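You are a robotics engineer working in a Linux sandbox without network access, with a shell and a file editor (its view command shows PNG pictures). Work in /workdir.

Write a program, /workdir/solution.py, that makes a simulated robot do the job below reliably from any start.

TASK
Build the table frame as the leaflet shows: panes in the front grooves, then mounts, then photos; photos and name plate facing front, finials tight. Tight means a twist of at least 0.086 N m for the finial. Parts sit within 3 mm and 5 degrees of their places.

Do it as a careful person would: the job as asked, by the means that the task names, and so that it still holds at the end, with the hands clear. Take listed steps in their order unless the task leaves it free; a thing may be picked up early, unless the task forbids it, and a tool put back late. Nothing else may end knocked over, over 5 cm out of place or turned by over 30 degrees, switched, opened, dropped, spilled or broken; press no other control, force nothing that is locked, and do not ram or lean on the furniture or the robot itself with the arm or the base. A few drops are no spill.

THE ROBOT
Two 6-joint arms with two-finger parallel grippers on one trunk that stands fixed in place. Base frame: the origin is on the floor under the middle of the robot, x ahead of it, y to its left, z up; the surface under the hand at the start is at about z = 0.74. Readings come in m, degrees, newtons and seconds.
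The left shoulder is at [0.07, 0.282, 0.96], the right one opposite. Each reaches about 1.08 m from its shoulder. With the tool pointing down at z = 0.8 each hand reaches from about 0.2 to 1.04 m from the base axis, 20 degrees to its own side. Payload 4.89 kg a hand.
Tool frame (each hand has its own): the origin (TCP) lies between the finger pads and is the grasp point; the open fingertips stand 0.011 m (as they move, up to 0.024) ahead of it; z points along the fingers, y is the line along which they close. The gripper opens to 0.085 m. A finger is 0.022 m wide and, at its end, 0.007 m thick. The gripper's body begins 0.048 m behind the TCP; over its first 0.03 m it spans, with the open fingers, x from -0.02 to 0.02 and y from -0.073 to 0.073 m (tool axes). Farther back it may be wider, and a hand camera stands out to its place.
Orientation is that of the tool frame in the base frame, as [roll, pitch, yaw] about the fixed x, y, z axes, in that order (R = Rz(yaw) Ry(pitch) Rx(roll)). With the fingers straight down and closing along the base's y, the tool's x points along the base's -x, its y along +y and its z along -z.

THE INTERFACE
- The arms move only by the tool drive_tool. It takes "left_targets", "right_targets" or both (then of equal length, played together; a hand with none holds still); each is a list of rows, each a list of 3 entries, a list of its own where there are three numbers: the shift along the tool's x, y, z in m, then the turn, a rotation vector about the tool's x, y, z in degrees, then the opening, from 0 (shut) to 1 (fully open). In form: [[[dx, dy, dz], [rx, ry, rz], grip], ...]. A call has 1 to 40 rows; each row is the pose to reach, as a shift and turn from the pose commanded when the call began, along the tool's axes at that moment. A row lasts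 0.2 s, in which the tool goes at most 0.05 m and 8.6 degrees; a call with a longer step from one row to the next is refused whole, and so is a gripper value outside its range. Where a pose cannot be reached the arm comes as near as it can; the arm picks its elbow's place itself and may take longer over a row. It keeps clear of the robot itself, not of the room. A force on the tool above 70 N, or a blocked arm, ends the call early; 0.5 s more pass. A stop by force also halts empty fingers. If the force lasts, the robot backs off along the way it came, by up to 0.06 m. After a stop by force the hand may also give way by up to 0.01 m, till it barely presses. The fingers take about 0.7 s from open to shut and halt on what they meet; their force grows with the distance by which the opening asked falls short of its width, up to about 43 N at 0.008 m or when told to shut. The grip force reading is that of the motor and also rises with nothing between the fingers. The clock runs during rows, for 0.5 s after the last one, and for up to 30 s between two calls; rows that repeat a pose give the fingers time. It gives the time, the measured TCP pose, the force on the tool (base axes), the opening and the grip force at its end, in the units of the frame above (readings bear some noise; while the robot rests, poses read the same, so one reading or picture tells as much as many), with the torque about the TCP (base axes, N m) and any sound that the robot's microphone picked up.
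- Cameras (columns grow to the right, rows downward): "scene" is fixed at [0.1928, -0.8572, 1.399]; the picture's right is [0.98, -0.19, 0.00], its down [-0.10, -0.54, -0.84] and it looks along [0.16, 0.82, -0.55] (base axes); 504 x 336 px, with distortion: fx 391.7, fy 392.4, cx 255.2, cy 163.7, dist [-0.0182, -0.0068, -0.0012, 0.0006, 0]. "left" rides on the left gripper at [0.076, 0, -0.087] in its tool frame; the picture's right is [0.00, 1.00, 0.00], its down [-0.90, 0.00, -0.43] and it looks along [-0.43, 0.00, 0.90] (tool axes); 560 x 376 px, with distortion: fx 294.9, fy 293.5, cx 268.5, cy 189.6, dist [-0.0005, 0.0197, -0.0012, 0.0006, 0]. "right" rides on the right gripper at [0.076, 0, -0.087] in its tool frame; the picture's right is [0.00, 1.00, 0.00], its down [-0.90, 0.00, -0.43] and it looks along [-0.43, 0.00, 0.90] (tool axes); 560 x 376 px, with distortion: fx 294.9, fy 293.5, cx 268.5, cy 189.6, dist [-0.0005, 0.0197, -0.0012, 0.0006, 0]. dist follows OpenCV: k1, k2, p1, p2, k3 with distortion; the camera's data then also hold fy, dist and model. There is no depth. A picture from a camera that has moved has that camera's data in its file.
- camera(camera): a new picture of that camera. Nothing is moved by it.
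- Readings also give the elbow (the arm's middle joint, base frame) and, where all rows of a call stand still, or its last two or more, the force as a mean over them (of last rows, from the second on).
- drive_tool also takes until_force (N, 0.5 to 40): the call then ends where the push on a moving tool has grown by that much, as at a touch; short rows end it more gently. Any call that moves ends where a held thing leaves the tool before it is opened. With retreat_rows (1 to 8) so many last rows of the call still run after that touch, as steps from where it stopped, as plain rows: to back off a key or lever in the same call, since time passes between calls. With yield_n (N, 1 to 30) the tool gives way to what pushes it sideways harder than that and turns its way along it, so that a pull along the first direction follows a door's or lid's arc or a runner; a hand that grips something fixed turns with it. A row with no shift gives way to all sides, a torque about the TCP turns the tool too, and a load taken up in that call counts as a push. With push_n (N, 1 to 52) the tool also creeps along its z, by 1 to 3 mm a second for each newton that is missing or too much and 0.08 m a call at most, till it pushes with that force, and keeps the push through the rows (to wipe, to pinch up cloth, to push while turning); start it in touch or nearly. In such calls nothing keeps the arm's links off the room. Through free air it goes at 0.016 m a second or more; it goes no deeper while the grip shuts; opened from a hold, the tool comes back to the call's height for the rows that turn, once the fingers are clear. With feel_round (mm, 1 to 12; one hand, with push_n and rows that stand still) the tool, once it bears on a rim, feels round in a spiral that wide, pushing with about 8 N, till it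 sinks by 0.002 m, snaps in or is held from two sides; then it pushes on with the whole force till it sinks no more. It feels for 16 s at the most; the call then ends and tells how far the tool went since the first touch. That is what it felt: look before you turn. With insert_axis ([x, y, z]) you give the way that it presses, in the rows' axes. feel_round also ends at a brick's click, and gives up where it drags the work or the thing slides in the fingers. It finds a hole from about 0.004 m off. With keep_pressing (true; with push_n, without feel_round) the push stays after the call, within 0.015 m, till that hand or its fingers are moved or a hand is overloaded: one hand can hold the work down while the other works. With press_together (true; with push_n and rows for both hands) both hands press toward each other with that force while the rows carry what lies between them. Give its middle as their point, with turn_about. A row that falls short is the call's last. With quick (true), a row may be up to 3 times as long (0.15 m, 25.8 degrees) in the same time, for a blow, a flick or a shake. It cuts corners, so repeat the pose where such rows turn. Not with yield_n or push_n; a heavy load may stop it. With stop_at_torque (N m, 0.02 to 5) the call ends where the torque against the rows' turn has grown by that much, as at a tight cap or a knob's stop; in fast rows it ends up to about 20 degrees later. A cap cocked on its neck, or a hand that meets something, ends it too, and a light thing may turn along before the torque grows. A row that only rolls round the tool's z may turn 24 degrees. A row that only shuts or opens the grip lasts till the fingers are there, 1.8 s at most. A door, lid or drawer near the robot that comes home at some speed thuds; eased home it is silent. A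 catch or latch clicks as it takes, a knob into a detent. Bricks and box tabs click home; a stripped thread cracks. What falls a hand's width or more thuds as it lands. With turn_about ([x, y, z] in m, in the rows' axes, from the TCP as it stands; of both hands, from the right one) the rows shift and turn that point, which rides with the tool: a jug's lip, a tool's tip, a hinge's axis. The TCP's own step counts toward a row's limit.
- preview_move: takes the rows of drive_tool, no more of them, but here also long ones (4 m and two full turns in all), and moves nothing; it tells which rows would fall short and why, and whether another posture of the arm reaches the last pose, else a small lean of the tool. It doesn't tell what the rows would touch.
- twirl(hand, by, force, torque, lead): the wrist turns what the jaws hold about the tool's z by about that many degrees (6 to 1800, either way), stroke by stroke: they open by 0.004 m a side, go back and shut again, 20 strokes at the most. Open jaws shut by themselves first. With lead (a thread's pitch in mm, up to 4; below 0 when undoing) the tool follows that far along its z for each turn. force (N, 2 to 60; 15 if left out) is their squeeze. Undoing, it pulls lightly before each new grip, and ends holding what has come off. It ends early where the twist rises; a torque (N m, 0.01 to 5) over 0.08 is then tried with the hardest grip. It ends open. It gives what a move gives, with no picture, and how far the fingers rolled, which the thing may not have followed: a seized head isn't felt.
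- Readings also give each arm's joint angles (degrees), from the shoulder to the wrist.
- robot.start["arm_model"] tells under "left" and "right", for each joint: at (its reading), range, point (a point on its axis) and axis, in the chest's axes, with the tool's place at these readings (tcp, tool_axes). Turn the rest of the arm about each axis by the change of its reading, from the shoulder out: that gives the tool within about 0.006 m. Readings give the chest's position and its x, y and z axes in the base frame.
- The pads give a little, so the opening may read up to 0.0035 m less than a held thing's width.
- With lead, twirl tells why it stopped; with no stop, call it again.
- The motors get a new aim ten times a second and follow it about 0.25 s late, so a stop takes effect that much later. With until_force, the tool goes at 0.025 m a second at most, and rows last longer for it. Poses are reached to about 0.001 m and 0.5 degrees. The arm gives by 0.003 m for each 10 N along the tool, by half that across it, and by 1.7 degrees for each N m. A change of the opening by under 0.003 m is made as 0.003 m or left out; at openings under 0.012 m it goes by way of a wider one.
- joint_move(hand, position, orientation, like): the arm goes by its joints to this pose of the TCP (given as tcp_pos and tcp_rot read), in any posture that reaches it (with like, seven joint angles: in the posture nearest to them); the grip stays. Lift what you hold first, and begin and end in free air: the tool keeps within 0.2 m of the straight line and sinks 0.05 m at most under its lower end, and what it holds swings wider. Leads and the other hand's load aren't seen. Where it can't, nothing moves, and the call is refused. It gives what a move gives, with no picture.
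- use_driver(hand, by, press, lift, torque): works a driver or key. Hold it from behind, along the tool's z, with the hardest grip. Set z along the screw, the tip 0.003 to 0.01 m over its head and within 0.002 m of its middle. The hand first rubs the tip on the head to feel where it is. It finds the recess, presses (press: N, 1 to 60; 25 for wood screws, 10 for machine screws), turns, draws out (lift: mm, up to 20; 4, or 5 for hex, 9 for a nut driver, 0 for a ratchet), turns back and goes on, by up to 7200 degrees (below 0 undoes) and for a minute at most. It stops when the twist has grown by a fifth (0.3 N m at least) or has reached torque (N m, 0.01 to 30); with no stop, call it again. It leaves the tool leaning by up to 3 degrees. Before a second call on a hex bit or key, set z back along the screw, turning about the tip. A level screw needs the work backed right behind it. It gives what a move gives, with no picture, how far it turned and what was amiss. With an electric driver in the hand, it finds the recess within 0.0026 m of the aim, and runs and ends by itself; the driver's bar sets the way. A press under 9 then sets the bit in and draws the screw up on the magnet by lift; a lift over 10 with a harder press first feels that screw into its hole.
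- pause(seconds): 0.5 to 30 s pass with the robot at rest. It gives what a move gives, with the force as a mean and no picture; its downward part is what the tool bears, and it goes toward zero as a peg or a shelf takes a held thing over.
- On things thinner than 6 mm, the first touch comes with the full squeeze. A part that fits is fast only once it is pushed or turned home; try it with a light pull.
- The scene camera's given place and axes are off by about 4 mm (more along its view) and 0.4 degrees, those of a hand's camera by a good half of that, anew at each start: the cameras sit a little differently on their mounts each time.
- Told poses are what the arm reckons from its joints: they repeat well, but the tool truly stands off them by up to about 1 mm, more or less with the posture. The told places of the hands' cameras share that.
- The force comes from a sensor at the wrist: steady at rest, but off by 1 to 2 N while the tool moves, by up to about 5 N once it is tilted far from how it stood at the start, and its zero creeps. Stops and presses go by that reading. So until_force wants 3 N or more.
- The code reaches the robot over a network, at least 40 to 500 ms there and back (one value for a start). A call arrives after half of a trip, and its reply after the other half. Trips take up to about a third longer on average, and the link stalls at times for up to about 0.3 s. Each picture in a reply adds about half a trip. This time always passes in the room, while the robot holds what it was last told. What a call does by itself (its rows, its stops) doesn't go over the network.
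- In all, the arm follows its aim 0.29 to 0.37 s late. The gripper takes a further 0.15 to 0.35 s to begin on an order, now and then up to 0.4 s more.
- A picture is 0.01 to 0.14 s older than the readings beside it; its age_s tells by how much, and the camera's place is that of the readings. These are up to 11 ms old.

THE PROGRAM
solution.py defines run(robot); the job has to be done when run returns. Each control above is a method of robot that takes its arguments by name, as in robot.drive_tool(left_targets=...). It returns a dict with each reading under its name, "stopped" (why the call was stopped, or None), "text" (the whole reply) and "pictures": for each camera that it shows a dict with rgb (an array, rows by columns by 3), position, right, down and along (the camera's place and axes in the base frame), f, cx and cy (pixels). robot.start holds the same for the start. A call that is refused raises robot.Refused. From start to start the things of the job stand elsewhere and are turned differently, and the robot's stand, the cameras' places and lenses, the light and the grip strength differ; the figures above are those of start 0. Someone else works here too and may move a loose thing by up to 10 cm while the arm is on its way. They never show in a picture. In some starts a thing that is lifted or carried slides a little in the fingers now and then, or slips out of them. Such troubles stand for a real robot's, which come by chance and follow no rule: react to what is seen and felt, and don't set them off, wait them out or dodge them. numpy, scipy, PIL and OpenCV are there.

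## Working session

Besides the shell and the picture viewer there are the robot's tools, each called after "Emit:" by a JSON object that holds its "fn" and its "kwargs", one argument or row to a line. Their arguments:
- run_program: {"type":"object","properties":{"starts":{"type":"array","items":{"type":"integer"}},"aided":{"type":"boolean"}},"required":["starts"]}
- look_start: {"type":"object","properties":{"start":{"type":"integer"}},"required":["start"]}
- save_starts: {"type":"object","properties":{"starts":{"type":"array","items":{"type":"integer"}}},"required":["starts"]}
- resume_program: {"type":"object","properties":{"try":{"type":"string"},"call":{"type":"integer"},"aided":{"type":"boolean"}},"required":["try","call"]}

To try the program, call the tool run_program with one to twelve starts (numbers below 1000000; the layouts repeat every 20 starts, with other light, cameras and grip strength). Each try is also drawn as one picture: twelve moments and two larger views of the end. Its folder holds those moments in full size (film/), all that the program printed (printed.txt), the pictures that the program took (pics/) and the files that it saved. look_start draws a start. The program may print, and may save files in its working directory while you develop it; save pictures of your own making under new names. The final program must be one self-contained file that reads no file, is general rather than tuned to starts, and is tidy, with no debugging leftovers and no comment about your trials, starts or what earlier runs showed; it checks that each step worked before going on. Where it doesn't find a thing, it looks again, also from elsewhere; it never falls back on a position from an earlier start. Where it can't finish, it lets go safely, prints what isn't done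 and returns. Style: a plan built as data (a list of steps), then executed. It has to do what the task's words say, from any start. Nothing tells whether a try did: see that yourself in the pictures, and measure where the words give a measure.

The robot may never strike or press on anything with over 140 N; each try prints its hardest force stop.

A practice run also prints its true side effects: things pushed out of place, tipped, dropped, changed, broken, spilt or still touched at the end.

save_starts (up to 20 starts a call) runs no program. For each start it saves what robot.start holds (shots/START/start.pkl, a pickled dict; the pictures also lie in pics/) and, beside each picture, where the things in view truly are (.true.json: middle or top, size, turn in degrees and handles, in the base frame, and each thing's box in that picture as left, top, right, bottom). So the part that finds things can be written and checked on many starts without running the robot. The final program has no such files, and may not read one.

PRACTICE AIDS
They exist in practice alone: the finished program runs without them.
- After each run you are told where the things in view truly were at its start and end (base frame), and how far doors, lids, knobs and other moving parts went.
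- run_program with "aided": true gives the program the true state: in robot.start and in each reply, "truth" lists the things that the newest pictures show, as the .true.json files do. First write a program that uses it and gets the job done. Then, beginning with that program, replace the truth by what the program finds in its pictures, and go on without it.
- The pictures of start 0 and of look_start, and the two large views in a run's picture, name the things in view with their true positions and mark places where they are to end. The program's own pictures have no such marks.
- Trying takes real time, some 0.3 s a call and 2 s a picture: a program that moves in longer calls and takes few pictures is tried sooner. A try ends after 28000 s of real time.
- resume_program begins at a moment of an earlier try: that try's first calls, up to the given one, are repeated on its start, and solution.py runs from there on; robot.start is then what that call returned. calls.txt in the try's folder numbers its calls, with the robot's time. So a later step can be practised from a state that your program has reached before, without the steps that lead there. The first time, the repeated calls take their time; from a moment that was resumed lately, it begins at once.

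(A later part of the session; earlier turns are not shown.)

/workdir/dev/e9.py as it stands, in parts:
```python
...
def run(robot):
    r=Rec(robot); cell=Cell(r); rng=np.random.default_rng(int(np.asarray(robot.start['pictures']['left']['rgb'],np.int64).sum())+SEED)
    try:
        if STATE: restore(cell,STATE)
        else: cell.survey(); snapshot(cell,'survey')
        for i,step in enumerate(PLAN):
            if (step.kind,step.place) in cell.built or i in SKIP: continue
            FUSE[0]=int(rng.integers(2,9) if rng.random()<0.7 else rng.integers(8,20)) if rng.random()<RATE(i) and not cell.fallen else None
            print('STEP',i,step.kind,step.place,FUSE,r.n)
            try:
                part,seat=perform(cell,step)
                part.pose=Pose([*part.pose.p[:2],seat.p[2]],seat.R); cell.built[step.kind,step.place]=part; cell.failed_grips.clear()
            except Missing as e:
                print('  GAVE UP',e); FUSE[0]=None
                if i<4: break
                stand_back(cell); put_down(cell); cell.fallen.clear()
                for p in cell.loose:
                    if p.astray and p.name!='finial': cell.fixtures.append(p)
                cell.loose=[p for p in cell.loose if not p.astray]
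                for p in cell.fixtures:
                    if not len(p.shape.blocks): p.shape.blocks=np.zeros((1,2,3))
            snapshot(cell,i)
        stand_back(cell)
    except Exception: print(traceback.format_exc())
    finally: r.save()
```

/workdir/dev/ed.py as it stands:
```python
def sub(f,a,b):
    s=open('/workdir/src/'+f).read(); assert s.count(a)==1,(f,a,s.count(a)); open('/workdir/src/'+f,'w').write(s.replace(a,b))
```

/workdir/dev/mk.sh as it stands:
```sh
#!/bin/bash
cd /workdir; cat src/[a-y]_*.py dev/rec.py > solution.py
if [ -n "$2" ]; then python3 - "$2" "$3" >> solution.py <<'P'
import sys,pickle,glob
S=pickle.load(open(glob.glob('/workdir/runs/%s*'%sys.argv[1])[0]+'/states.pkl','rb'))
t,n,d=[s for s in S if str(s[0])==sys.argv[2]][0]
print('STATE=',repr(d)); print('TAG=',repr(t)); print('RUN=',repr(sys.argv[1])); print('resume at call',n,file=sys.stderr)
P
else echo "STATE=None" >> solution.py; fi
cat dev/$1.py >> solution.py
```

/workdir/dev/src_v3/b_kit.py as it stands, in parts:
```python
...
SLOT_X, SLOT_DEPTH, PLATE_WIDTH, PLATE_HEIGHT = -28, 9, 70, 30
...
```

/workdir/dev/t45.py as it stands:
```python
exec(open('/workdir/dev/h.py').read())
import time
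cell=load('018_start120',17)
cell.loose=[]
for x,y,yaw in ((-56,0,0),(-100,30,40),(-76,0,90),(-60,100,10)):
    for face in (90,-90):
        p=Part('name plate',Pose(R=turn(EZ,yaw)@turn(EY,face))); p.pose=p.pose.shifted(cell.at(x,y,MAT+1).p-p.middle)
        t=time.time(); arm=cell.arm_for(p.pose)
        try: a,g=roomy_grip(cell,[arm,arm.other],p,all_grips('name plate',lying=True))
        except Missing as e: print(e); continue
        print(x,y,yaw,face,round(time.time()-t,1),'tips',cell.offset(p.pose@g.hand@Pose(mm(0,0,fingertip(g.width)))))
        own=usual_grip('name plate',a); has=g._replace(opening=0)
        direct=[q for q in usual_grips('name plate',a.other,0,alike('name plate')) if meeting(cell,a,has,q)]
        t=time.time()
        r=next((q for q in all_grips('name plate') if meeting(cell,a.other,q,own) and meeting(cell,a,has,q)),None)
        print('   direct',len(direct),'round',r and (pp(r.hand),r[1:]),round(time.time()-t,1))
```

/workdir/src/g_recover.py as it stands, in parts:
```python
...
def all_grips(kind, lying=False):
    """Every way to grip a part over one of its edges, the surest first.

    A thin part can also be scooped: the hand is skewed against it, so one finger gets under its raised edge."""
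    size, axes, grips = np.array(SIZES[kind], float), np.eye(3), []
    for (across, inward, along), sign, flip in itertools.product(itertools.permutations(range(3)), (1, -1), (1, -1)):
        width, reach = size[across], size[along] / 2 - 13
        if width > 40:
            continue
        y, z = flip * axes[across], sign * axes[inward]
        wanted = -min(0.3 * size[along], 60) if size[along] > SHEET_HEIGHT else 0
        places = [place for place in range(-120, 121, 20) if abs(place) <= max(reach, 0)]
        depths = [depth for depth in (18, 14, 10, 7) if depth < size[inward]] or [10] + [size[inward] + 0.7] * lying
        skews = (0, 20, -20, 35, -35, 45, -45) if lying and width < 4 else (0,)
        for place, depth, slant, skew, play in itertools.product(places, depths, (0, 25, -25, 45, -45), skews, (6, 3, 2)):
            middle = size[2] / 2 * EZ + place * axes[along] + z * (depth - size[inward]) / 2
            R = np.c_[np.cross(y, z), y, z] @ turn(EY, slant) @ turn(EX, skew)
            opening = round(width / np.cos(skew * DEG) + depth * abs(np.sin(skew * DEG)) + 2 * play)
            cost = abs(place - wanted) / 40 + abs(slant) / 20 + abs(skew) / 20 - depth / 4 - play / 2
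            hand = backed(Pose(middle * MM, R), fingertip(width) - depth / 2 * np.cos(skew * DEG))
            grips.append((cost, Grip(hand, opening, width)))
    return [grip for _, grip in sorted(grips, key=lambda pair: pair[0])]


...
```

```bash
cd /workdir && python3 - <<'E'
import sys; sys.path.insert(0,'dev')
from ed import sub
sub('g_recover.py',"        if width > 40:\n","        if width > PLATE_WIDTH:\n")
sub('../dev/e9.py',"int(rng.integers(2,9) if rng.random()<0.7 else rng.integers(8,20))","int(rng.integers(2,9) if rng.random()<0.25 else rng.integers(8,26))")
E
python3 dev/t45.py
```

```text
  room 0.7 right [-13.52   0.     8.53   0.    65.     0.  ] (82, np.float64(70.0)) [ 0.42  0.   -0.91]
-56 0 0 90 1.9 tips [-55.43   0.   -30.57]
   direct 0 round None 7.4
  room 0.7 left [  13.52    0.     21.47   -0.   -115.     -0.  ] (82, np.float64(70.0)) [ 0.42  0.   -0.91]
-56 0 0 -90 1.4 tips [-55.43   0.   -30.57]
   direct 0 round (array([  0.  ,  11.3 ,  -2.3 ,  35.18,  35.18, -84.92]), (14, np.float64(2.0))) 0.6
  room 3.0 left [-14.96   0.    15.     0.    90.     0.  ] (82, np.float64(70.0)) [ 0.  0. -1.]
-100 30 40 90 0.1 tips [-100.    30.   -30.7]
   direct 0 round (array([  0.  ,  -8.7 ,  -2.3 ,  35.18,  35.18, -84.92]), (6, np.float64(2.0))) 3.8
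  room 3.0 left [ 14.96   0.    15.    -0.   -90.    -0.  ] (82, np.float64(70.0)) [-0. -0. -1.]
-100 30 40 -90 0.1 tips [-100.    30.   -30.7]
   direct 0 round (array([  0.  ,  -8.7 ,  -2.3 ,  35.18,  35.18, -84.92]), (6, np.float64(2.0))) 3.8
  room 2.7 right [-22.62  20.    15.    69.28  69.28  69.28] (42, np.float64(30.0)) [ 0.  0. -1.]
-76 0 90 90 1.2 tips [-96.   -0.  -30.7]
   direct 0 round (array([  0.  , -31.3 ,  -2.3 , -35.18, -35.18, -84.92]), (14, np.float64(2.0))) 1.1
  room 2.7 left [ 22.62  20.    15.   -69.28 -69.28  69.28] (42, np.float64(30.0)) [-0. -0. -1.]
-76 0 90 -90 1.2 tips [-96.   -0.  -30.7]
   direct 2 round (array([  0.  , -31.3 ,  -2.3 , -35.18, -35.18, -84.92]), (14, np.float64(2.0))) 1.1
  room 0.7 left [-13.52   0.     8.53   0.    65.     0.  ] (82, np.float64(70.0)) [ 0.42  0.07 -0.91]
-60 100 10 90 1.2 tips [-59.44 100.1  -30.57]
   direct 0 round None 7.6
  room 0.7 left [  13.52    0.     21.47   -0.   -115.     -0.  ] (82, np.float64(70.0)) [ 0.42  0.07 -0.91]
-60 100 10 -90 1.1 tips [-59.44 100.1  -30.57]
   direct 0 round (array([  0.  ,  11.3 ,  -2.3 ,  35.18,  35.18, -84.92]), (14, np.float64(2.0))) 0.6
```

```bash
cd /workdir && cp -r src dev/src_v4 && dev/mk.sh e9 && cat >> solution.py <<'E'
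SEED=1; SKIP=(); RATE=lambda i: 0.2 if i<4 else 0.55 if i<13 else 0.8 if 13<i<18 else 1
E
python3 -m py_compile solution.py
```

```text
(no output)
```

Emit:
{"fn": "run_program", "kwargs": {
  "starts": [140,141,142,143]
}}

```text
start 140: the program ran to its end; ended at 6426 s after 2531 calls; force stops 1, the hardest at 70 N; side effects: tf finial4 on the floor; picture: runs/022_start140/film.png
truly, at the start (base frame, m): end post middle [0.317, 0.2, 0.835], turned -90.0 degrees; double grooved post middle [0.417, 0.2, 0.835], turned -90.0 degrees; double grooved post middle [0.417, -0.3, 0.835], turned -90.0 degrees; end post middle [0.317, -0.3, 0.835], turned -90.0 degrees; small pane middle [0.302, 0.315, 0.815], turned -90.0 degrees; small window mount middle [0.562, 0.315, 0.815], turned -90.0 degrees; hill photo middle [0.417, -0.422, 0.815], turned -90.0 degrees; small pane middle [0.387, 0.315, 0.815], turned -90.0 degrees; small window mount middle [0.562, 0.195, 0.815], turned -90.0 degrees; boat photo middle [0.532, -0.408, 0.815], turned -90.0 degrees; small pane middle [0.472, 0.315, 0.815], turned -90.0 degrees; small window mount middle [0.562, -0.29, 0.815], turned -90.0 degrees; sunset photo middle [0.302, -0.408, 0.815], turned -90.0 degrees; top rail middle [0.359, -0.05, 0.758], turned -90.0 degrees; name plate middle [0.299, -0.05, 0.767], turned -90.0 degrees; finial middle [0.299, 0.09, 0.765], turned -90.0 degrees
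truly, at the end (base frame, m): end post middle [0.463, 0.102, 0.845], turned -91.0 degrees; double grooved post middle [0.463, 0.001, 0.845], turned -92.0 degrees; double grooved post middle [0.463, -0.101, 0.845], turned -92.0 degrees; end post middle [0.463, -0.202, 0.845], turned 90.0 degrees; small pane middle [0.456, -0.151, 0.845], turned -90.0 degrees; small window mount middle [0.463, -0.151, 0.845], turned -89.0 degrees; hill photo middle [0.469, 0.052, 0.845], turned -90.0 degrees; small pane middle [0.456, -0.05, 0.845], turned -90.0 degrees; small window mount middle [0.463, 0.052, 0.845], turned -90.0 degrees; boat photo middle [0.47, -0.05, 0.845], turned -90.0 degrees; small pane middle [0.456, 0.052, 0.845], turned -90.0 degrees; small window mount middle [0.463, -0.049, 0.845], turned -89.0 degrees; sunset photo middle [0.47, -0.152, 0.845], turned -89.0 degrees; top rail middle [0.463, -0.051, 0.916], turned -90.0 degrees; name plate middle [0.324, -0.034, 0.753], turned -102.0 degrees; finial middle [0.463, 0.001, 0.935], turned -62.0 degrees

start 141: the program ran to its end; ended at 1395 s after 585 calls; force stops 0; side effects: tf post4 on the floor; picture: runs/022_start141/film.png
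truly, at the start (base frame, m): end post middle [0.317, 0.2, 0.835], turned -90.0 degrees; double grooved post middle [0.417, 0.2, 0.835], turned -90.0 degrees; double grooved post middle [0.417, -0.3, 0.835], turned -90.0 degrees; end post middle [0.317, -0.3, 0.835], turned -90.0 degrees; small pane middle [0.302, 0.315, 0.815], turned -90.0 degrees; small window mount middle [0.562, 0.315, 0.815], turned -90.0 degrees; hill photo middle [0.417, -0.422, 0.815], turned -90.0 degrees; small pane middle [0.387, 0.315, 0.815], turned -90.0 degrees; small window mount middle [0.562, 0.195, 0.815], turned -90.0 degrees; boat photo middle [0.532, -0.408, 0.815], turned -90.0 degrees; small pane middle [0.472, 0.315, 0.815], turned -90.0 degrees; small window mount middle [0.562, -0.29, 0.815], turned -90.0 degrees; sunset photo middle [0.302, -0.408, 0.815], turned -90.0 degrees; top rail middle [0.359, -0.05, 0.758], turned -90.0 degrees; name plate middle [0.299, -0.05, 0.767], turned -90.0 degrees; finial middle [0.287, 0.128, 0.762], turned 1.0 degrees
truly, at the end (base frame, m): end post middle [0.462, -0.202, 0.845], turned 90.0 degrees; double grooved post middle [0.462, 0.0, 0.845], turned -89.0 degrees; double grooved post middle [0.462, -0.101, 0.845], turned -90.0 degrees; small pane middle [0.302, 0.315, 0.815], turned -90.0 degrees; small window mount middle [0.562, 0.315, 0.815], turned -90.0 degrees; hill photo middle [0.417, -0.422, 0.815], turned -90.0 degrees; small pane middle [0.387, 0.315, 0.815], turned -90.0 degrees; small window mount middle [0.562, 0.195, 0.815], turned -90.0 degrees; boat photo middle [0.532, -0.408, 0.815], turned -90.0 degrees; small pane middle [0.472, 0.315, 0.815], turned -90.0 degrees; small window mount middle [0.562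, -0.29, 0.815], turned -90.0 degrees; sunset photo middle [0.302, -0.408, 0.815], turned -90.0 degrees; top rail middle [0.359, -0.05, 0.758], turned -90.0 degrees; name plate middle [0.299, -0.05, 0.767], turned -90.0 degrees; finial middle [0.287, 0.128, 0.762], turned 1.0 degrees; finial middle [0.293, 0.054, 0.762], turned -40.0 degrees

start 142: the program ran to its end; ended at 9925 s after 2165 calls; force stops 3, the hardest at 70 N; side effects: tf finial2 is still touched; pressed on wally- with the arm or base; picture: runs/022_start142/film.png
truly, at the start (base frame, m): end post middle [0.317, 0.15, 0.835], turned -90.0 degrees; double grooved post middle [0.417, 0.15, 0.835], turned -90.0 degrees; double grooved post middle [0.417, -0.35, 0.835], turned -90.0 degrees; end post middle [0.317, -0.35, 0.835], turned -90.0 degrees; small window mount middle [0.562, 0.265, 0.815], turned -90.0 degrees; hill photo middle [0.417, -0.472, 0.815], turned -90.0 degrees; small pane middle [0.387, 0.265, 0.815], turned -90.0 degrees; small window mount middle [0.562, 0.145, 0.815], turned -90.0 degrees; boat photo middle [0.532, -0.458, 0.815], turned -90.0 degrees; small pane middle [0.472, 0.265, 0.815], turned -90.0 degrees; small window mount middle [0.562, -0.34, 0.815], turned -90.0 degrees; sunset photo middle [0.302, -0.458, 0.815], turned -90.0 degrees; top rail middle [0.359, -0.1, 0.758], turned -90.0 degrees; name plate middle [0.299, -0.1, 0.767], turned -90.0 degrees; finial middle [0.299, 0.04, 0.765], turned -90.0 degrees; finial middle [0.299, -0.02, 0.765], turned -90.0 degrees
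truly, at the end (base frame, m): end post middle [0.461, 0.052, 0.845], turned -91.0 degrees; double grooved post middle [0.555, 0.316, 0.835], turned -89.0 degrees; double grooved post middle [0.56, 0.13, 0.78], turned 5.0 degrees; end post middle [0.461, -0.252, 0.845], turned 87.0 degrees; small pane middle [0.563, -0.104, 0.766], turned -91.0 degrees; small window mount middle [0.582, -0.185, 0.771], turned -91.0 degrees; hill photo middle [0.546, -0.17, 0.753], turned -180.0 degrees; small pane middle [0.454, 0.264, 0.771], turned -90.0 degrees; small window mount middle [0.555, -0.22, 0.756], turned -180.0 degrees; boat photo middle [0.562, 0.265, 0.833], turned -90.0 degrees; small pane middle [0.544, -0.004, 0.771], turned -90.0 degrees; small window mount middle [0.557, 0.264, 0.834], turned -88.0 degrees; sunset photo middle [0.573, -0.193, 0.759], turned -91.0 degrees; top rail middle [0.462, -0.1, 0.916], turned -90.0 degrees; name plate middle [0.433, -0.099, 0.788], turned -90.0 degrees; finial middle [0.625, -0.01, 0.75], turned -164.0 degrees

start 143: the program ran to its end; ended at 4183 s after 1502 calls; force stops 0; side effects: tf finial4 on the floor; picture: runs/022_start143/film.png
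truly, at the start (base frame, m): end post middle [0.317, 0.2, 0.835], turned -90.0 degrees; double grooved post middle [0.417, 0.2, 0.835], turned -90.0 degrees; double grooved post middle [0.417, -0.3, 0.835], turned -90.0 degrees; end post middle [0.317, -0.3, 0.835], turned -90.0 degrees; small pane middle [0.302, 0.315, 0.815], turned -90.0 degrees; small window mount middle [0.562, 0.315, 0.815], turned -90.0 degrees; hill photo middle [0.417, -0.422, 0.815], turned -90.0 degrees; small pane middle [0.387, 0.315, 0.815], turned -90.0 degrees; small window mount middle [0.562, 0.195, 0.815], turned -90.0 degrees; boat photo middle [0.532, -0.408, 0.815], turned -90.0 degrees; small pane middle [0.472, 0.315, 0.815], turned -90.0 degrees; small window mount middle [0.562, -0.29, 0.815], turned -90.0 degrees; sunset photo middle [0.302, -0.408, 0.815], turned -90.0 degrees; top rail middle [0.359, -0.05, 0.758], turned -90.0 degrees; name plate middle [0.299, -0.05, 0.767], turned -90.0 degrees; finial middle [0.299, 0.09, 0.765], turned -90.0 degrees
truly, at the end (base frame, m): end post middle [0.463, 0.101, 0.845], turned -92.0 degrees; double grooved post middle [0.463, 0.0, 0.845], turned -92.0 degrees; double grooved post middle [0.463, -0.101, 0.845], turned -92.0 degrees; end post middle [0.463, -0.202, 0.845], turned 90.0 degrees; small pane middle [0.456, -0.152, 0.845], turned -90.0 degrees; small window mount middle [0.463, -0.153, 0.845], turned -90.0 degrees; hill photo middle [0.47, 0.051, 0.845], turned -90.0 degrees; small pane middle [0.457, -0.05, 0.845], turned -90.0 degrees; small window mount middle [0.464, 0.051, 0.845], turned -90.0 degrees; boat photo middle [0.47, -0.05, 0.845], turned -90.0 degrees; small pane middle [0.457, 0.051,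 0.845], turned -90.0 degrees; small window mount middle [0.463, -0.05, 0.845], turned -90.0 degrees; sunset photo middle [0.469, -0.152, 0.845], turned -90.0 degrees; top rail middle [0.463, -0.05, 0.916], turned -90.0 degrees; name plate middle [0.435, -0.05, 0.788], turned 90.0 degrees; finial middle [0.463, 0.101, 0.935], turned -61.0 degrees
```

```bash
cd /workdir; for s in 140 141 142 143; do echo == $s; grep -nE "UNDONE|Stopping|^[a-z ]+ [0-9]: |GAVE|DROP|^STEP|Traceback|Error" runs/022_start$s/dbg.txt | cut -c1-130; done
```

```text
== 140
3:STEP 0 double post 2 [None] 50
12:STEP 1 end post 3 [5] 75
16:  DROP end post [-145.37 -250.27  166.55]
17:end post 4: dropped
32:STEP 2 double post 1 [None] 133
41:STEP 3 end post 0 [6] 157
45:  DROP end post [-144.58  249.87  166.51]
46:end post 1: dropped
58:STEP 4 hill photo 0 [23] 208
63:  DROP hill photo [  7.43 101.05 159.26]
64:hill photo 1: dropped
68:STEP 5 boat photo 1 [5] 246
72:  DROP boat photo [  70.37 -357.67    9.65]
73:boat photo 2: dropped
85:STEP 6 sunset photo 2 [10] 295
90:  DROP sunset photo [ -96.82 -261.56  180.85]
91:sunset photo 3: dropped
112:STEP 7 mount 0 [12] 379
117:  DROP mount [  0.17 101.47 180.9 ]
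118:mount 1: dropped
140:STEP 8 mount 1 [None] 472
152:STEP 9 mount 2 [None] 504
161:STEP 10 pane 0 [None] 527
173:STEP 11 pane 1 [None] 563
182:STEP 12 pane 2 [None] 586
191:STEP 13 rail 0 [5] 610
195:  DROP rail [-102.95   -0.37   29.86]
196:rail 1: dropped
208:STEP 14 finial 1 [5] 677
212:  DROP finial [-162.69   80.04   25.63]
213:finial 2: dropped
228:STEP 15 finial 0 [8] 742
233:  DROP finial [-172.96  -68.64   38.4 ]
234:finial 1: dropped
256:STEP 16 finial 2 [11] 820
262:  DROP finial [-174.54 -143.34   52.16]
263:finial 3: dropped
292:STEP 17 finial 3 [8] 905
310:finial 4: the fingers did not get hold of the finial
332:  DROP finial [-159.73   23.7    45.85]
333:finial 4: dropped
341:finial 4: the fingers did not get hold of the finial
347:finial 4: the finial is no longer where it was
352:finial 4: the fingers did not get hold of the finial
372:finial 4: the fingers met something on the way to the finial
394:finial 4: the fingers did not get hold of the finial
414:finial 4: the fingers met something on the way to the finial
434:finial 4: the fingers met something on the way to the finial
454:finial 4: the fingers met something on the way to the finial
474:finial 4: the fingers met something on the way to the finial
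494:finial 4: the fingers met something on the way to the finial
495:  GAVE UP the finial could not be fitted in 12 attempts
496:STEP 18 name plate 0 [11] 2378
498:name plate 1: the name plate is no longer where it was
507:name plate 1: the fingers did not get hold of the name plate
514:name plate 1: the fingers did not get hold of the name plate
519:  GAVE UP the name plate lies where the fingers cannot get at it
== 141
3:STEP 0 double post 2 [19] 50
8:  DROP double post [  0.83 -50.44  32.05]
9:double post 3: dropped
13:STEP 1 end post 3 [16] 87
18:  DROP end post [ -90.32 -213.41  201.02]
19:end post 4: dropped
31:STEP 2 double post 1 [None] 138
40:STEP 3 end post 0 [None] 164
52:end post 1: the fingers did not get hold of the end post
59:end post 1: the fingers did not get hold of the end post
66:end post 1: the fingers did not get hold of the end post
73:end post 1: the fingers did not get hold of the end post
88:end post 1: the fingers did not get hold of the end post
101:  GAVE UP the end post lies where the fingers cannot get at it
== 142
3:STEP 0 double post 2 [None] 50
12:STEP 1 end post 3 [None] 75
21:STEP 2 double post 1 [None] 102
30:STEP 3 end post 0 [None] 130
39:STEP 4 hill photo 0 [5] 155
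43:  DROP hill photo [ -45.54 -371.93   10.  ]
44:hill photo 1: dropped
56:STEP 5 boat photo 1 [None] 209
65:STEP 6 sunset photo 2 [21] 234
71:  DROP sunset photo [   6.05 -101.52  157.95]
72:sunset photo 3: dropped
76:STEP 7 mount 0 [9] 272
81:  DROP mount [ 60.76 187.87 180.93]
82:mount 1: dropped
98:STEP 8 mount 1 [None] 337
107:STEP 9 mount 2 [19] 361
112:  DROP mount [   0.88 -101.07  181.  ]
113:mount 3: dropped
125:mount 3: the mount cannot be made out in the hand
127:mount 3: the mount cannot be made out in the hand
129:mount 3: the mount cannot be made out in the hand
136:mount 3: the left arm did not get where it was sent (stopped in row 8 (left hand): the arm was blocked; the commanded pose is 
144:mount 3: the left arm did not get where it was sent (stopped in row 22 (left hand): the force on the tool passed its limit at 
152:mount 3: the left arm did not get where it was sent (stopped in row 8 (left hand): the force on the tool passed its limit at 7
160:mount 3: the left arm did not get where it was sent (stopped in row 8 (left hand): the force on the tool passed its limit at 7
168:mount 3: the left arm did not get where it was sent (stopped in row 23 (left hand): the arm was blocked; the commanded pose is
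176:mount 3: the left arm did not get where it was sent (stopped in row 23 (left hand): the arm was blocked (hand on something out
179:mount 3: the left arm did not get where it was sent (stopped in row 2 (left hand): the arm was blocked; the commanded pose is 
197:STEP 10 pane 0 [None] 582
206:pane 1: the pane does not sit right
214:pane 1: the fingers did not get hold of the pane
219:  GAVE UP the pane lies where the fingers cannot get at it
220:STEP 11 pane 1 [7] 667
224:  DROP pane [-74.97 366.38 181.77]
225:pane 2: dropped
232:pane 2: the left arm did not get where it was sent (stopped in row 31 (left hand): the arm was blocked (forearm on something o
240:pane 2: the left arm did not get where it was sent (stopped in row 13 (left hand): the arm was blocked (forearm on something o
248:pane 2: the left arm did not get where it was sent (stopped in row 29 (left hand): the arm was blocked (forearm on something o
261:pane 2: the pane does not sit right
267:  GAVE UP the pane lies where the fingers cannot get at it
268:STEP 12 pane 2 [None] 798
275:  GAVE UP the pane lies where the fingers cannot get at it
276:STEP 13 rail 0 [6] 881
280:  DROP rail [-103.74    0.44   29.74]
281:rail 1: dropped
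293:STEP 14 finial 1 [23] 941
298:  DROP finial [  0.59  50.3  165.3 ]
299:finial 2: dropped
308:finial 2: the finial does not come tight
317:finial 2: the finial does not come tight
334:finial 2: the finial does not come tight
345:finial 2: the finial does not come tight
356:finial 2: the finial does not come tight
371:finial 2: the finial does not come tight
382:finial 2: the finial does not come tight
399:finial 2: the finial does not come tight
408:finial 2: the finial does not come tight
425:finial 2: the finial does not come tight
442:finial 2: the finial does not come tight
443:  GAVE UP the finial could not be fitted in 12 attempts
444:STEP 15 finial 0 [3] 1454
448:  DROP finial [-163.37  -80.44   25.55]
449:finial 1: dropped
465:STEP 16 finial 2 [22] 1516
470:  DROP finial [  0.16 -50.98 165.79]
471:finial 3: dropped
480:finial 3: the finial does not come tight
491:finial 3: the finial does not come tight
508:finial 3: the finial does not come tight
525:finial 3: the finial does not come tight
536:finial 3: the finial does not come tight
547:finial 3: the finial does not come tight
564:finial 3: the finial does not come tight
581:finial 3: the finial does not come tight
598:finial 3: the finial does not come tight
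609:finial 3: the finial does not come tight
618:finial 3: the finial does not come tight
619:  GAVE UP the finial could not be fitted in 12 attempts
620:STEP 17 finial 3 [None] 2017
639:STEP 18 name plate 0 [24] 2113
645:  DROP name plate [-27.75  -0.42  -5.54]
646:name plate 1: dropped
652:  GAVE UP the name plate lies where the fingers cannot get at it
== 143
3:STEP 0 double post 2 [None] 50
12:STEP 1 end post 3 [7] 73
17:  DROP end post [-145.17 -249.87  201.27]
18:end post 4: dropped
25:end post 4: the fingers did not get hold of the end post
42:STEP 2 double post 1 [None] 165
51:STEP 3 end post 0 [None] 189
60:STEP 4 hill photo 0 [None] 213
69:STEP 5 boat photo 1 [None] 239
78:STEP 6 sunset photo 2 [None] 263
87:STEP 7 mount 0 [None] 288
96:STEP 8 mount 1 [4] 312
100:  DROP mount [ 100.12 -240.25   10.34]
101:mount 2: dropped
113:STEP 9 mount 2 [None] 363
122:STEP 10 pane 0 [None] 387
131:STEP 11 pane 1 [None] 410
140:STEP 12 pane 2 [None] 436
149:STEP 13 rail 0 [23] 461
154:  DROP rail [  0.25  -0.08 149.13]
155:rail 1: dropped
159:STEP 14 finial 1 [None] 505
171:STEP 15 finial 0 [22] 531
176:  DROP finial [  0.16 150.95 164.21]
177:finial 1: dropped
187:STEP 16 finial 2 [3] 577
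191:finial 3: the fingers did not get hold of the finial
199:  DROP finial [-115.52 -100.86   20.9 ]
200:finial 3: dropped
217:STEP 17 finial 3 [23] 671
220:finial 4: the left arm did not get where it was sent (out of reach)
226:finial 4: the left arm did not get where it was sent (out of reach)
237:  DROP finial [-145.11 -146.81  225.72]
238:finial 4: dropped
260:finial 4: the finial slipped out of the fingers
268:finial 4: the fingers did not get hold of the finial
276:finial 4: the fingers did not get hold of the finial
281:finial 4: the finial is no longer where it was
286:finial 4: the fingers did not get hold of the finial
294:finial 4: the fingers did not get hold of the finial
301:finial 4: the fingers did not get hold of the finial
309:finial 4: the fingers did not get hold of the finial
316:finial 4: the fingers did not get hold of the finial
317:  GAVE UP the finial could not be fitted in 12 attempts
318:STEP 18 name plate 0 [2] 1211
320:name plate 1: the name plate is no longer where it was
323:name plate 1: the name plate is no longer where it was
326:name plate 1: the name plate is no longer where it was
329:name plate 1: the name plate is no longer where it was
339:  DROP name plate [-123.13    3.22   -0.9 ]
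340:name plate 1: dropped
355:name plate 1: the left arm did not get where it was sent (out of reach)
```

```bash
cd /workdir && sed -n 40,101p runs/022_start141/dbg.txt | cut -c1-230; sed -n 1,2p runs/022_start141/dbg.txt | cut -c1-900
```

```text
STEP 3 end post 0 [None] 164
  found [('mount', 0.84, 100, 365, 0), ('mount', 0.78, 100, 245, 0), ('pane', 0.84, -75, 365, 0), ('pane', 0.76, 10, 365, 0), ('pane', 0.79, -160, 365, 0), ('boat p', 0.7, 70, -358, 0), ('sunset', 0.72, -160, -358, 0), ('mount', 0
  found [('mount', 0.82, 100, 365, 0), ('mount', 0.77, 100, 245, 0), ('pane', 0.82, -75, 365, 0), ('pane', 0.7, 10, 364, 0), ('pane', 0.8, -160, 365, 0), ('boat p', 0.7, 70, -358, 0), ('sunset', 0.71, -160, -358, 0), ('mount', 0.6
  VIEWS 'end post' [223, 225, 227, 229, 231, 234, 236, 238, 240, 242, 244]
  guess 0.15 [-0.84 -0.04  0.45  0.04  0.35  0.35]
  locate end post 80 [0.79 0.77 0.73 0.73 0.72 0.69] [ 546.02 -105.19  945.58  -54.23    5.99   70.41]
  VIEWS 'end post' [247, 249, 251, 253, 255, 257]
  guess 0.1 [-0.21  0.29  0.5   0.1   0.1   0.75]
  locate end post 80 [1.12 0.97 0.81 0.8  0.79 0.79] [487.07 -21.97 867.8  159.74  82.87  -0.13]
  sought end post [25.46 28.01 86.38] [159.74  82.87  -0.13] True
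  room 3.0 right [  0.    11.21  -2.21  35.18  35.18 -84.92] (34, 22.4) [-0.58  0.41 -0.71]
  take end post 0.0 [ 1.34  0.54 -0.92  0.    0.1  -0.04] [-1.5 -0.1 -0.2] 24.1
end post 1: the fingers did not get hold of the end post
  VIEWS 'end post' [268, 270, 272, 274, 276, 279, 281, 283, 285, 287, 289]
  guess 0.06 [-0.01 -0.07  0.01  0.1   0.09 -0.02]
  locate end post 80 [1.09 1.08 1.05 1.03 1.02 1.01] [ 311.59  -15.8  1025.53 -104.06  -92.26  -19.5 ]
  sought end post [-150.02   34.09  244.11] [-104.06  -92.26  -19.5 ] True
  room 3.0 left [ 18.16   0.    24.    -0.   -90.    -0.  ] (32, 20.0) [-0.2  -0.77 -0.6 ]
  take end post 0.0 [-1.54  1.1  -1.07 -0.06 -0.36 -0.15] [ 1.3 -0.4  1.9] 24.2
end post 1: the fingers did not get hold of the end post
  VIEWS 'end post' [300, 302, 304, 306, 308, 310, 313, 315, 317, 319, 321, 323]
  guess 0.08 [-0.14 -0.16  0.44 -0.22  0.18 -0.21]
  locate end post 80 [1.01 0.95 0.95 0.93 0.93 0.91] [ 479.88 -216.76  761.43   -0.4    -0.75 -116.51]
  sought end post [  18.36 -166.79  -19.99] [  -0.4    -0.75 -116.51] True
  room 3.0 right [  0.     6.7  133.36 113.44 113.44 -25.15] (34, 22.4) [-0.38  0.18 -0.91]
  take end post 0.0 [ 0.32  0.31 -1.11 -0.18 -0.06  0.1 ] [ 1.5 -0.8  0.1] 20.3
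end post 1: the fingers did not get hold of the end post
  VIEWS 'end post' [333, 335, 337, 339, 341, 343]
  guess 0.0 [0. 0. 0. 0. 0. 0.]
  locate end post 80 [1.06 0.98 0.9  0.88 0.86 0.85] [ 274.6  -150.34  921.12   42.09  -17.22   79.97]
  sought end post [-186.95 -100.47  139.7 ] [ 42.09 -17.22  79.97] True
  room 3.0 right [   0.      0.    120.    127.28 -127.28   -0.  ] (38, 22.4) [-0.22  0.63 -0.75]
  take end post 0.0 [ 0.63  0.46  0.28  0.31 -0.1  -0.26] [-0.5 -0.4 -0.8] 23.5
end post 1: the fingers did not get hold of the end post
  VIEWS 'end post' [353, 355, 357, 359, 361, 363]
  guess 0.02 [-0.01  0.01  0.    0.    0.01  0.01]
  locate end post 80 [0.63 0.63 0.59 0.58 0.56 0.55] [471.11  19.8  745.41  -0.27  -0.41 143.7 ]
  found [('mount', 0.84, 100, 365, 0), ('mount', 0.78, 100, 245, 0), ('pane', 0.81, -75, 365, 0), ('pane', 0.74, 10, 365, 0), ('pane', 0.8, -160, 366, 0), ('boat p', 0.7, 70, -358, 0), ('sunset', 0.73, -160, -358, 0), ('mount', 0.
  found [('mount', 0.82, 100, 365, 0), ('mount', 0.75, 100, 245, 0), ('pane', 0.81, -75, 365, 0), ('pane', 0.74, 10, 365, 0), ('pane', 0.8, -160, 365, 0), ('boat p', 0.7, 70, -358, 0), ('sunset', 0.69, -160, -358, 0), ('mount', 0.
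  VIEWS 'end post' [422, 424, 426, 428, 430, 433, 435, 437, 439, 441, 443]
  guess 0.16 [-0.8  -0.02  0.44 -0.07  0.34  0.16]
  locate end post 80 [0.9  0.8  0.79 0.78 0.78 0.76] [ 348.13  -35.11 1130.15  119.68 -123.1   -30.2 ]
  VIEWS 'end post' [446, 448, 450, 452, 454, 456]
  guess 0.11 [0.04 0.24 1.03 0.19 0.09 0.04]
  locate end post 80 [0.99 0.98 0.94 0.93 0.82 0.79] [460.97  16.89 774.45  -0.34  -0.1  -70.52]
  sought end post [-0.66 66.85 -6.97] [ -0.34  -0.1  -70.52] True
  room 3.0 right [-20.31   0.    38.11   0.   135.     0.  ] (32, 20.0) [ 0.23 -0.67 -0.7 ]
  take end post 0.0 [ 0.7  -1.22  1.95 -0.07 -0.14 -0.08] [1.9 0.6 1.5] 24.5
end post 1: the fingers did not get hold of the end post
  VIEWS 'end post' [467, 469, 471, 473, 475, 477, 480, 482, 484, 486, 488]
  guess 0.09 [-0.01 -0.17 -0.44 -0.25  0.01  0.24]
  locate end post 80 [0.91 0.82 0.8  0.77 0.74 0.74] [269.8  172.31 853.51  62.01  79.76 -79.77]
  found [('mount', 0.85, 100, 365, 0), ('mount', 0.78, 100, 245, 0), ('pane', 0.83, -75, 365, 0), ('pane', 0.74, 10, 365, 0), ('pane', 0.8, -160, 365, 0), ('boat p', 0.71, 70, -358, 0), ('sunset', 0.71, -160, -358, 0), ('mount', 0
  found [('mount', 0.84, 100, 365, 0), ('mount', 0.74, 100, 245, 0), ('pane', 0.81, -75, 365, 0), ('pane', 0.75, 10, 365, 0), ('pane', 0.8, -160, 365, 0), ('boat p', 0.7, 70, -358, 0), ('sunset', 0.7, -160, -358, 0), ('mount', 0.6
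  VIEWS 'end post' [547, 549, 551, 553, 555, 558, 560, 562, 564, 566, 568]
  guess 0.16 [-1.   -0.33  0.05 -0.15  0.43  0.28]
  locate end post 80 [0.66 0.64 0.64 0.63 0.63 0.62] [ 547.12 -110.33  941.11  -44.66   60.04  148.69]
  VIEWS 'end post' [571, 573, 575, 577, 579, 581]
  guess 0.11 [0.03 0.26 0.68 0.18 0.15 0.09]
  locate end post 80 [1.2  1.13 1.13 1.09 1.07 1.05] [ 469.65   -6.6   762.61    0.19   -0.84 -146.11]
  sought end post [  8.03  43.37 -18.8 ] [   0.19   -0.84 -146.11] True
  GAVE UP the end post lies where the fingers cannot get at it
  found [('end po', 0.87, -145, 250, 0), ('double', 0.81, -45, 250, 0), ('mount', 0.84, 100, 365, 0), ('mount', 0.78, 100, 245, 0), ('pane', 0.73, 10, 365, 0), ('pane', 0.81, -75, 365, 0), ('pane', 0.8, -160, 365, 0), ('end po', 0.78, -145, -250, 0), ('double', 0.71, -45, -250, 0), ('boat p', 0.74, 70, -358, 0), ('sunset', 0.74, -160, -358, 0), ('mount', 0.65, 100, -240, 0), ('hill p', 0.72, -45, -372, 0)]
  found [('finial', 0.79, -171, 101, 90), ('finial', 0.79, -175, 181, 89), ('finial', 0.74, -163, -80, 0), ('finial', 0.7, -174, -161, 89), ('rail', 0.93, -103, 0, 0), ('name p', 0.78, -163, 0, 0)]
```

View /workdir/runs/022_start141/film.png

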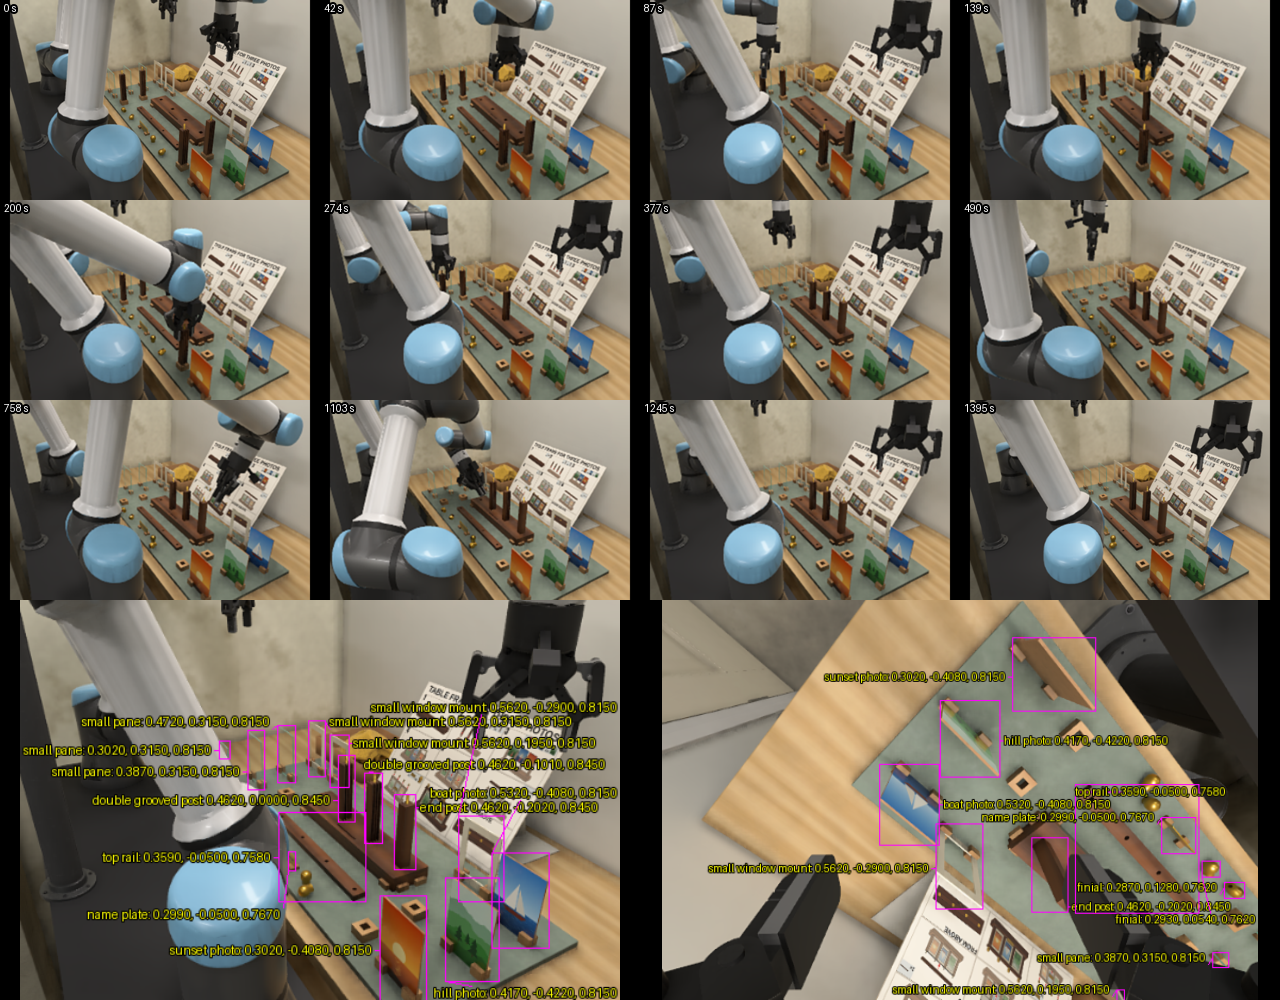

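```bash
cd /workdir && sed -n 292,352p runs/022_start140/dbg.txt | cut -c1-250
```

```text
STEP 17 finial 3 [8] 905
  found [('name p', 0.81, -163, 0, 0)]
  found [('name p', 0.84, -163, 0, 0)]
  VIEWS 'finial' [956, 958, 960, 962, 964, 967, 969, 971, 973, 975, 977]
  guess 0.11 [ 0.05  0.13 -0.36 -0.06 -0.16  0.  ]
  finials [(0.77, 0, 151, 156, 0), (0.73, 0, 50, 156, 0), (0.63, 0, -50, 156, 0)]
  VIEWS 'finial' [980, 982, 984, 986, 988, 990]
  guess 0.14 [-0.23  0.02 -0.09  0.09  0.49  0.  ]
  finials []
  VIEWS 'finial' [993, 995, 997, 999, 1001, 1003]
  guess 0.07 [ 0.35  0.07 -0.12  0.23 -0.4  -0.01]
  finials []
  VIEWS 'finial' [1006, 1008, 1010, 1012, 1014, 1017, 1019, 1021, 1023, 1025, 1027]
  guess 0.12 [0.25 0.34 0.48 0.27 0.22 0.02]
  finials [(0.75, 0, 151, 156, 0), (0.68, 0, 51, 156, 0), (0.68, 0, -51, 156, 0), (0.51, -164, 26, -19, 89), (0.48, -161, -24, -15, 0)]
  sought finial [-161.23  -23.8   -14.56] [-0.  0. -0.] True
  room 3.0 right [   0.      0.     15.21  127.28 -127.28   -0.  ] (34, 21) [ 0.  0. -1.]
  take finial 1.9 [ 0.56  0.88 -2.42 -0.3   0.1   0.  ] [-3.7  1.7  5.2] 22.7
finial 4: the fingers did not get hold of the finial
  VIEWS 'finial' [1037, 1039, 1041, 1043, 1045, 1048, 1050, 1052, 1054, 1056, 1058]
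  guess 0.16 [ 0.15  0.04 -0.18 -0.21  0.03  0.  ]
  finials [(0.75, 0, 50, 156, 0), (0.64, 0, -51, 156, 0)]
  found [('name p', 0.8, -163, 0, 0)]
  found [('name p', 0.81, -163, 0, 0)]
  VIEWS 'finial' [1109, 1111, 1113, 1115, 1117, 1120, 1122, 1124, 1126, 1128, 1130]
  guess 0.1 [ 0.43 -0.04 -0.14 -0.09 -0.07 -0.01]
  finials [(0.75, 0, 151, 156, 0), (0.73, 0, 50, 156, 0), (0.67, 0, -50, 156, 0)]
  VIEWS 'finial' [1133, 1135, 1137, 1139, 1141, 1143]
  guess 0.13 [ 0.05 -0.09  0.1  -0.19 -0.03 -0.  ]
  finials []
  VIEWS 'finial' [1146, 1148, 1150, 1152, 1154, 1156]
  guess 0.08 [-0.15  0.02  0.12  0.14 -0.24  0.01]
  finials []
  VIEWS 'finial' [1159, 1161, 1163, 1165, 1167, 1170, 1172, 1174, 1176, 1178, 1180]
  guess 0.17 [-2.92  7.89  0.24 -0.66  2.32  0.02]
  finials [(0.76, 0, 151, 156, 0), (0.74, 0, 51, 156, 0), (0.68, 0, -50, 155, 0), (0.49, -161, 24, -14, 0)]
  sought finial [-160.93   23.93  -14.35] [0. 0. 0.] True
  room 3.0 left [  0.     0.    15.21 127.28 127.28   0.  ] (34, 21) [ 0.  0. -1.]
  take finial 18.4 [ 0.81 -1.92  1.29  0.4   0.1   0.1 ] [-7.4 -0.3  0.8] 28.4
  gripped 1186
  DROP finial [-159.73   23.7    45.85]
finial 4: dropped
  VIEWS 'finial' [1194, 1196, 1198, 1200, 1202, 1204, 1207, 1209, 1211, 1213, 1215, 1217]
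  guess 0.2 [-3.14 -2.06 -0.86 -0.33  2.3   0.01]
  finials [(0.77, 0, 152, 156, 0), (0.72, 0, 50, 156, 0), (0.7, 0, -51, 156, 0), (0.62, -147, 23, -20, 89)]
  sought finial [-147.05   22.68  -20.49] [-60.84  74.28  60.84] True
  room 3.0 left [-17.91  -0.    -2.7  -90.73  52.38 -90.73] (45, 21) [-0. -0. -1.]
     #1221 drive l t=3298 [316.6 -30.8 784.1] [179.8, 0.1, 18.9] F [-0.1, -0.1, -0.6] w 0.0 stopped in row 2 (left hand): the force on the tool passed its limit at 70 N (the readings are from after the stop)
  take finial 0.0 [ 1.77  1.42 -5.15 -0.2  -0.1  -0.26] [-0.1 -0.1 -0.6] 22.9
finial 4: the fingers did not get hold of the finial
  VIEWS 'finial' [1228, 1230, 1232, 1234, 1236, 1238, 1242, 1244, 1246, 1248, 1250, 1252]
  guess 0.2 [ -0.19  -0.36 -14.17  -0.49  -0.48   0.  ]
  finials [(0.79, 0, 152, 156, 0), (0.72, 0, 51, 156, 0), (0.69, 0, -51, 156, 0)]
  found [('finial', 0.47, -143, 7, 89)]
  inspect finial 0.38 [-141.7    10.2   -19.53] [-0.34  1.34 -2.67 -4.94  0.   -0.  ]
finial 4: the finial is no longer where it was
  found [('finial', 0.52, -143, 8, 89)]
  inspect finial 0.47 [-141.78    9.99  -19.04] [-0.91  0.94 -1.72 -2.82  0.   -0.  ]
  room 2.9 left [-17.91   3.86  -1.66 -58.11  75.73 -58.11] (37, 21) [-0.  0. -1.]
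  take finial 0.0 [ 0.02 -0.23 -1.7  -0.3  -0.2   0.21] [-0.1 -1.7  3.4] 22.7
finial 4: the fingers did not get hold of the finial
```

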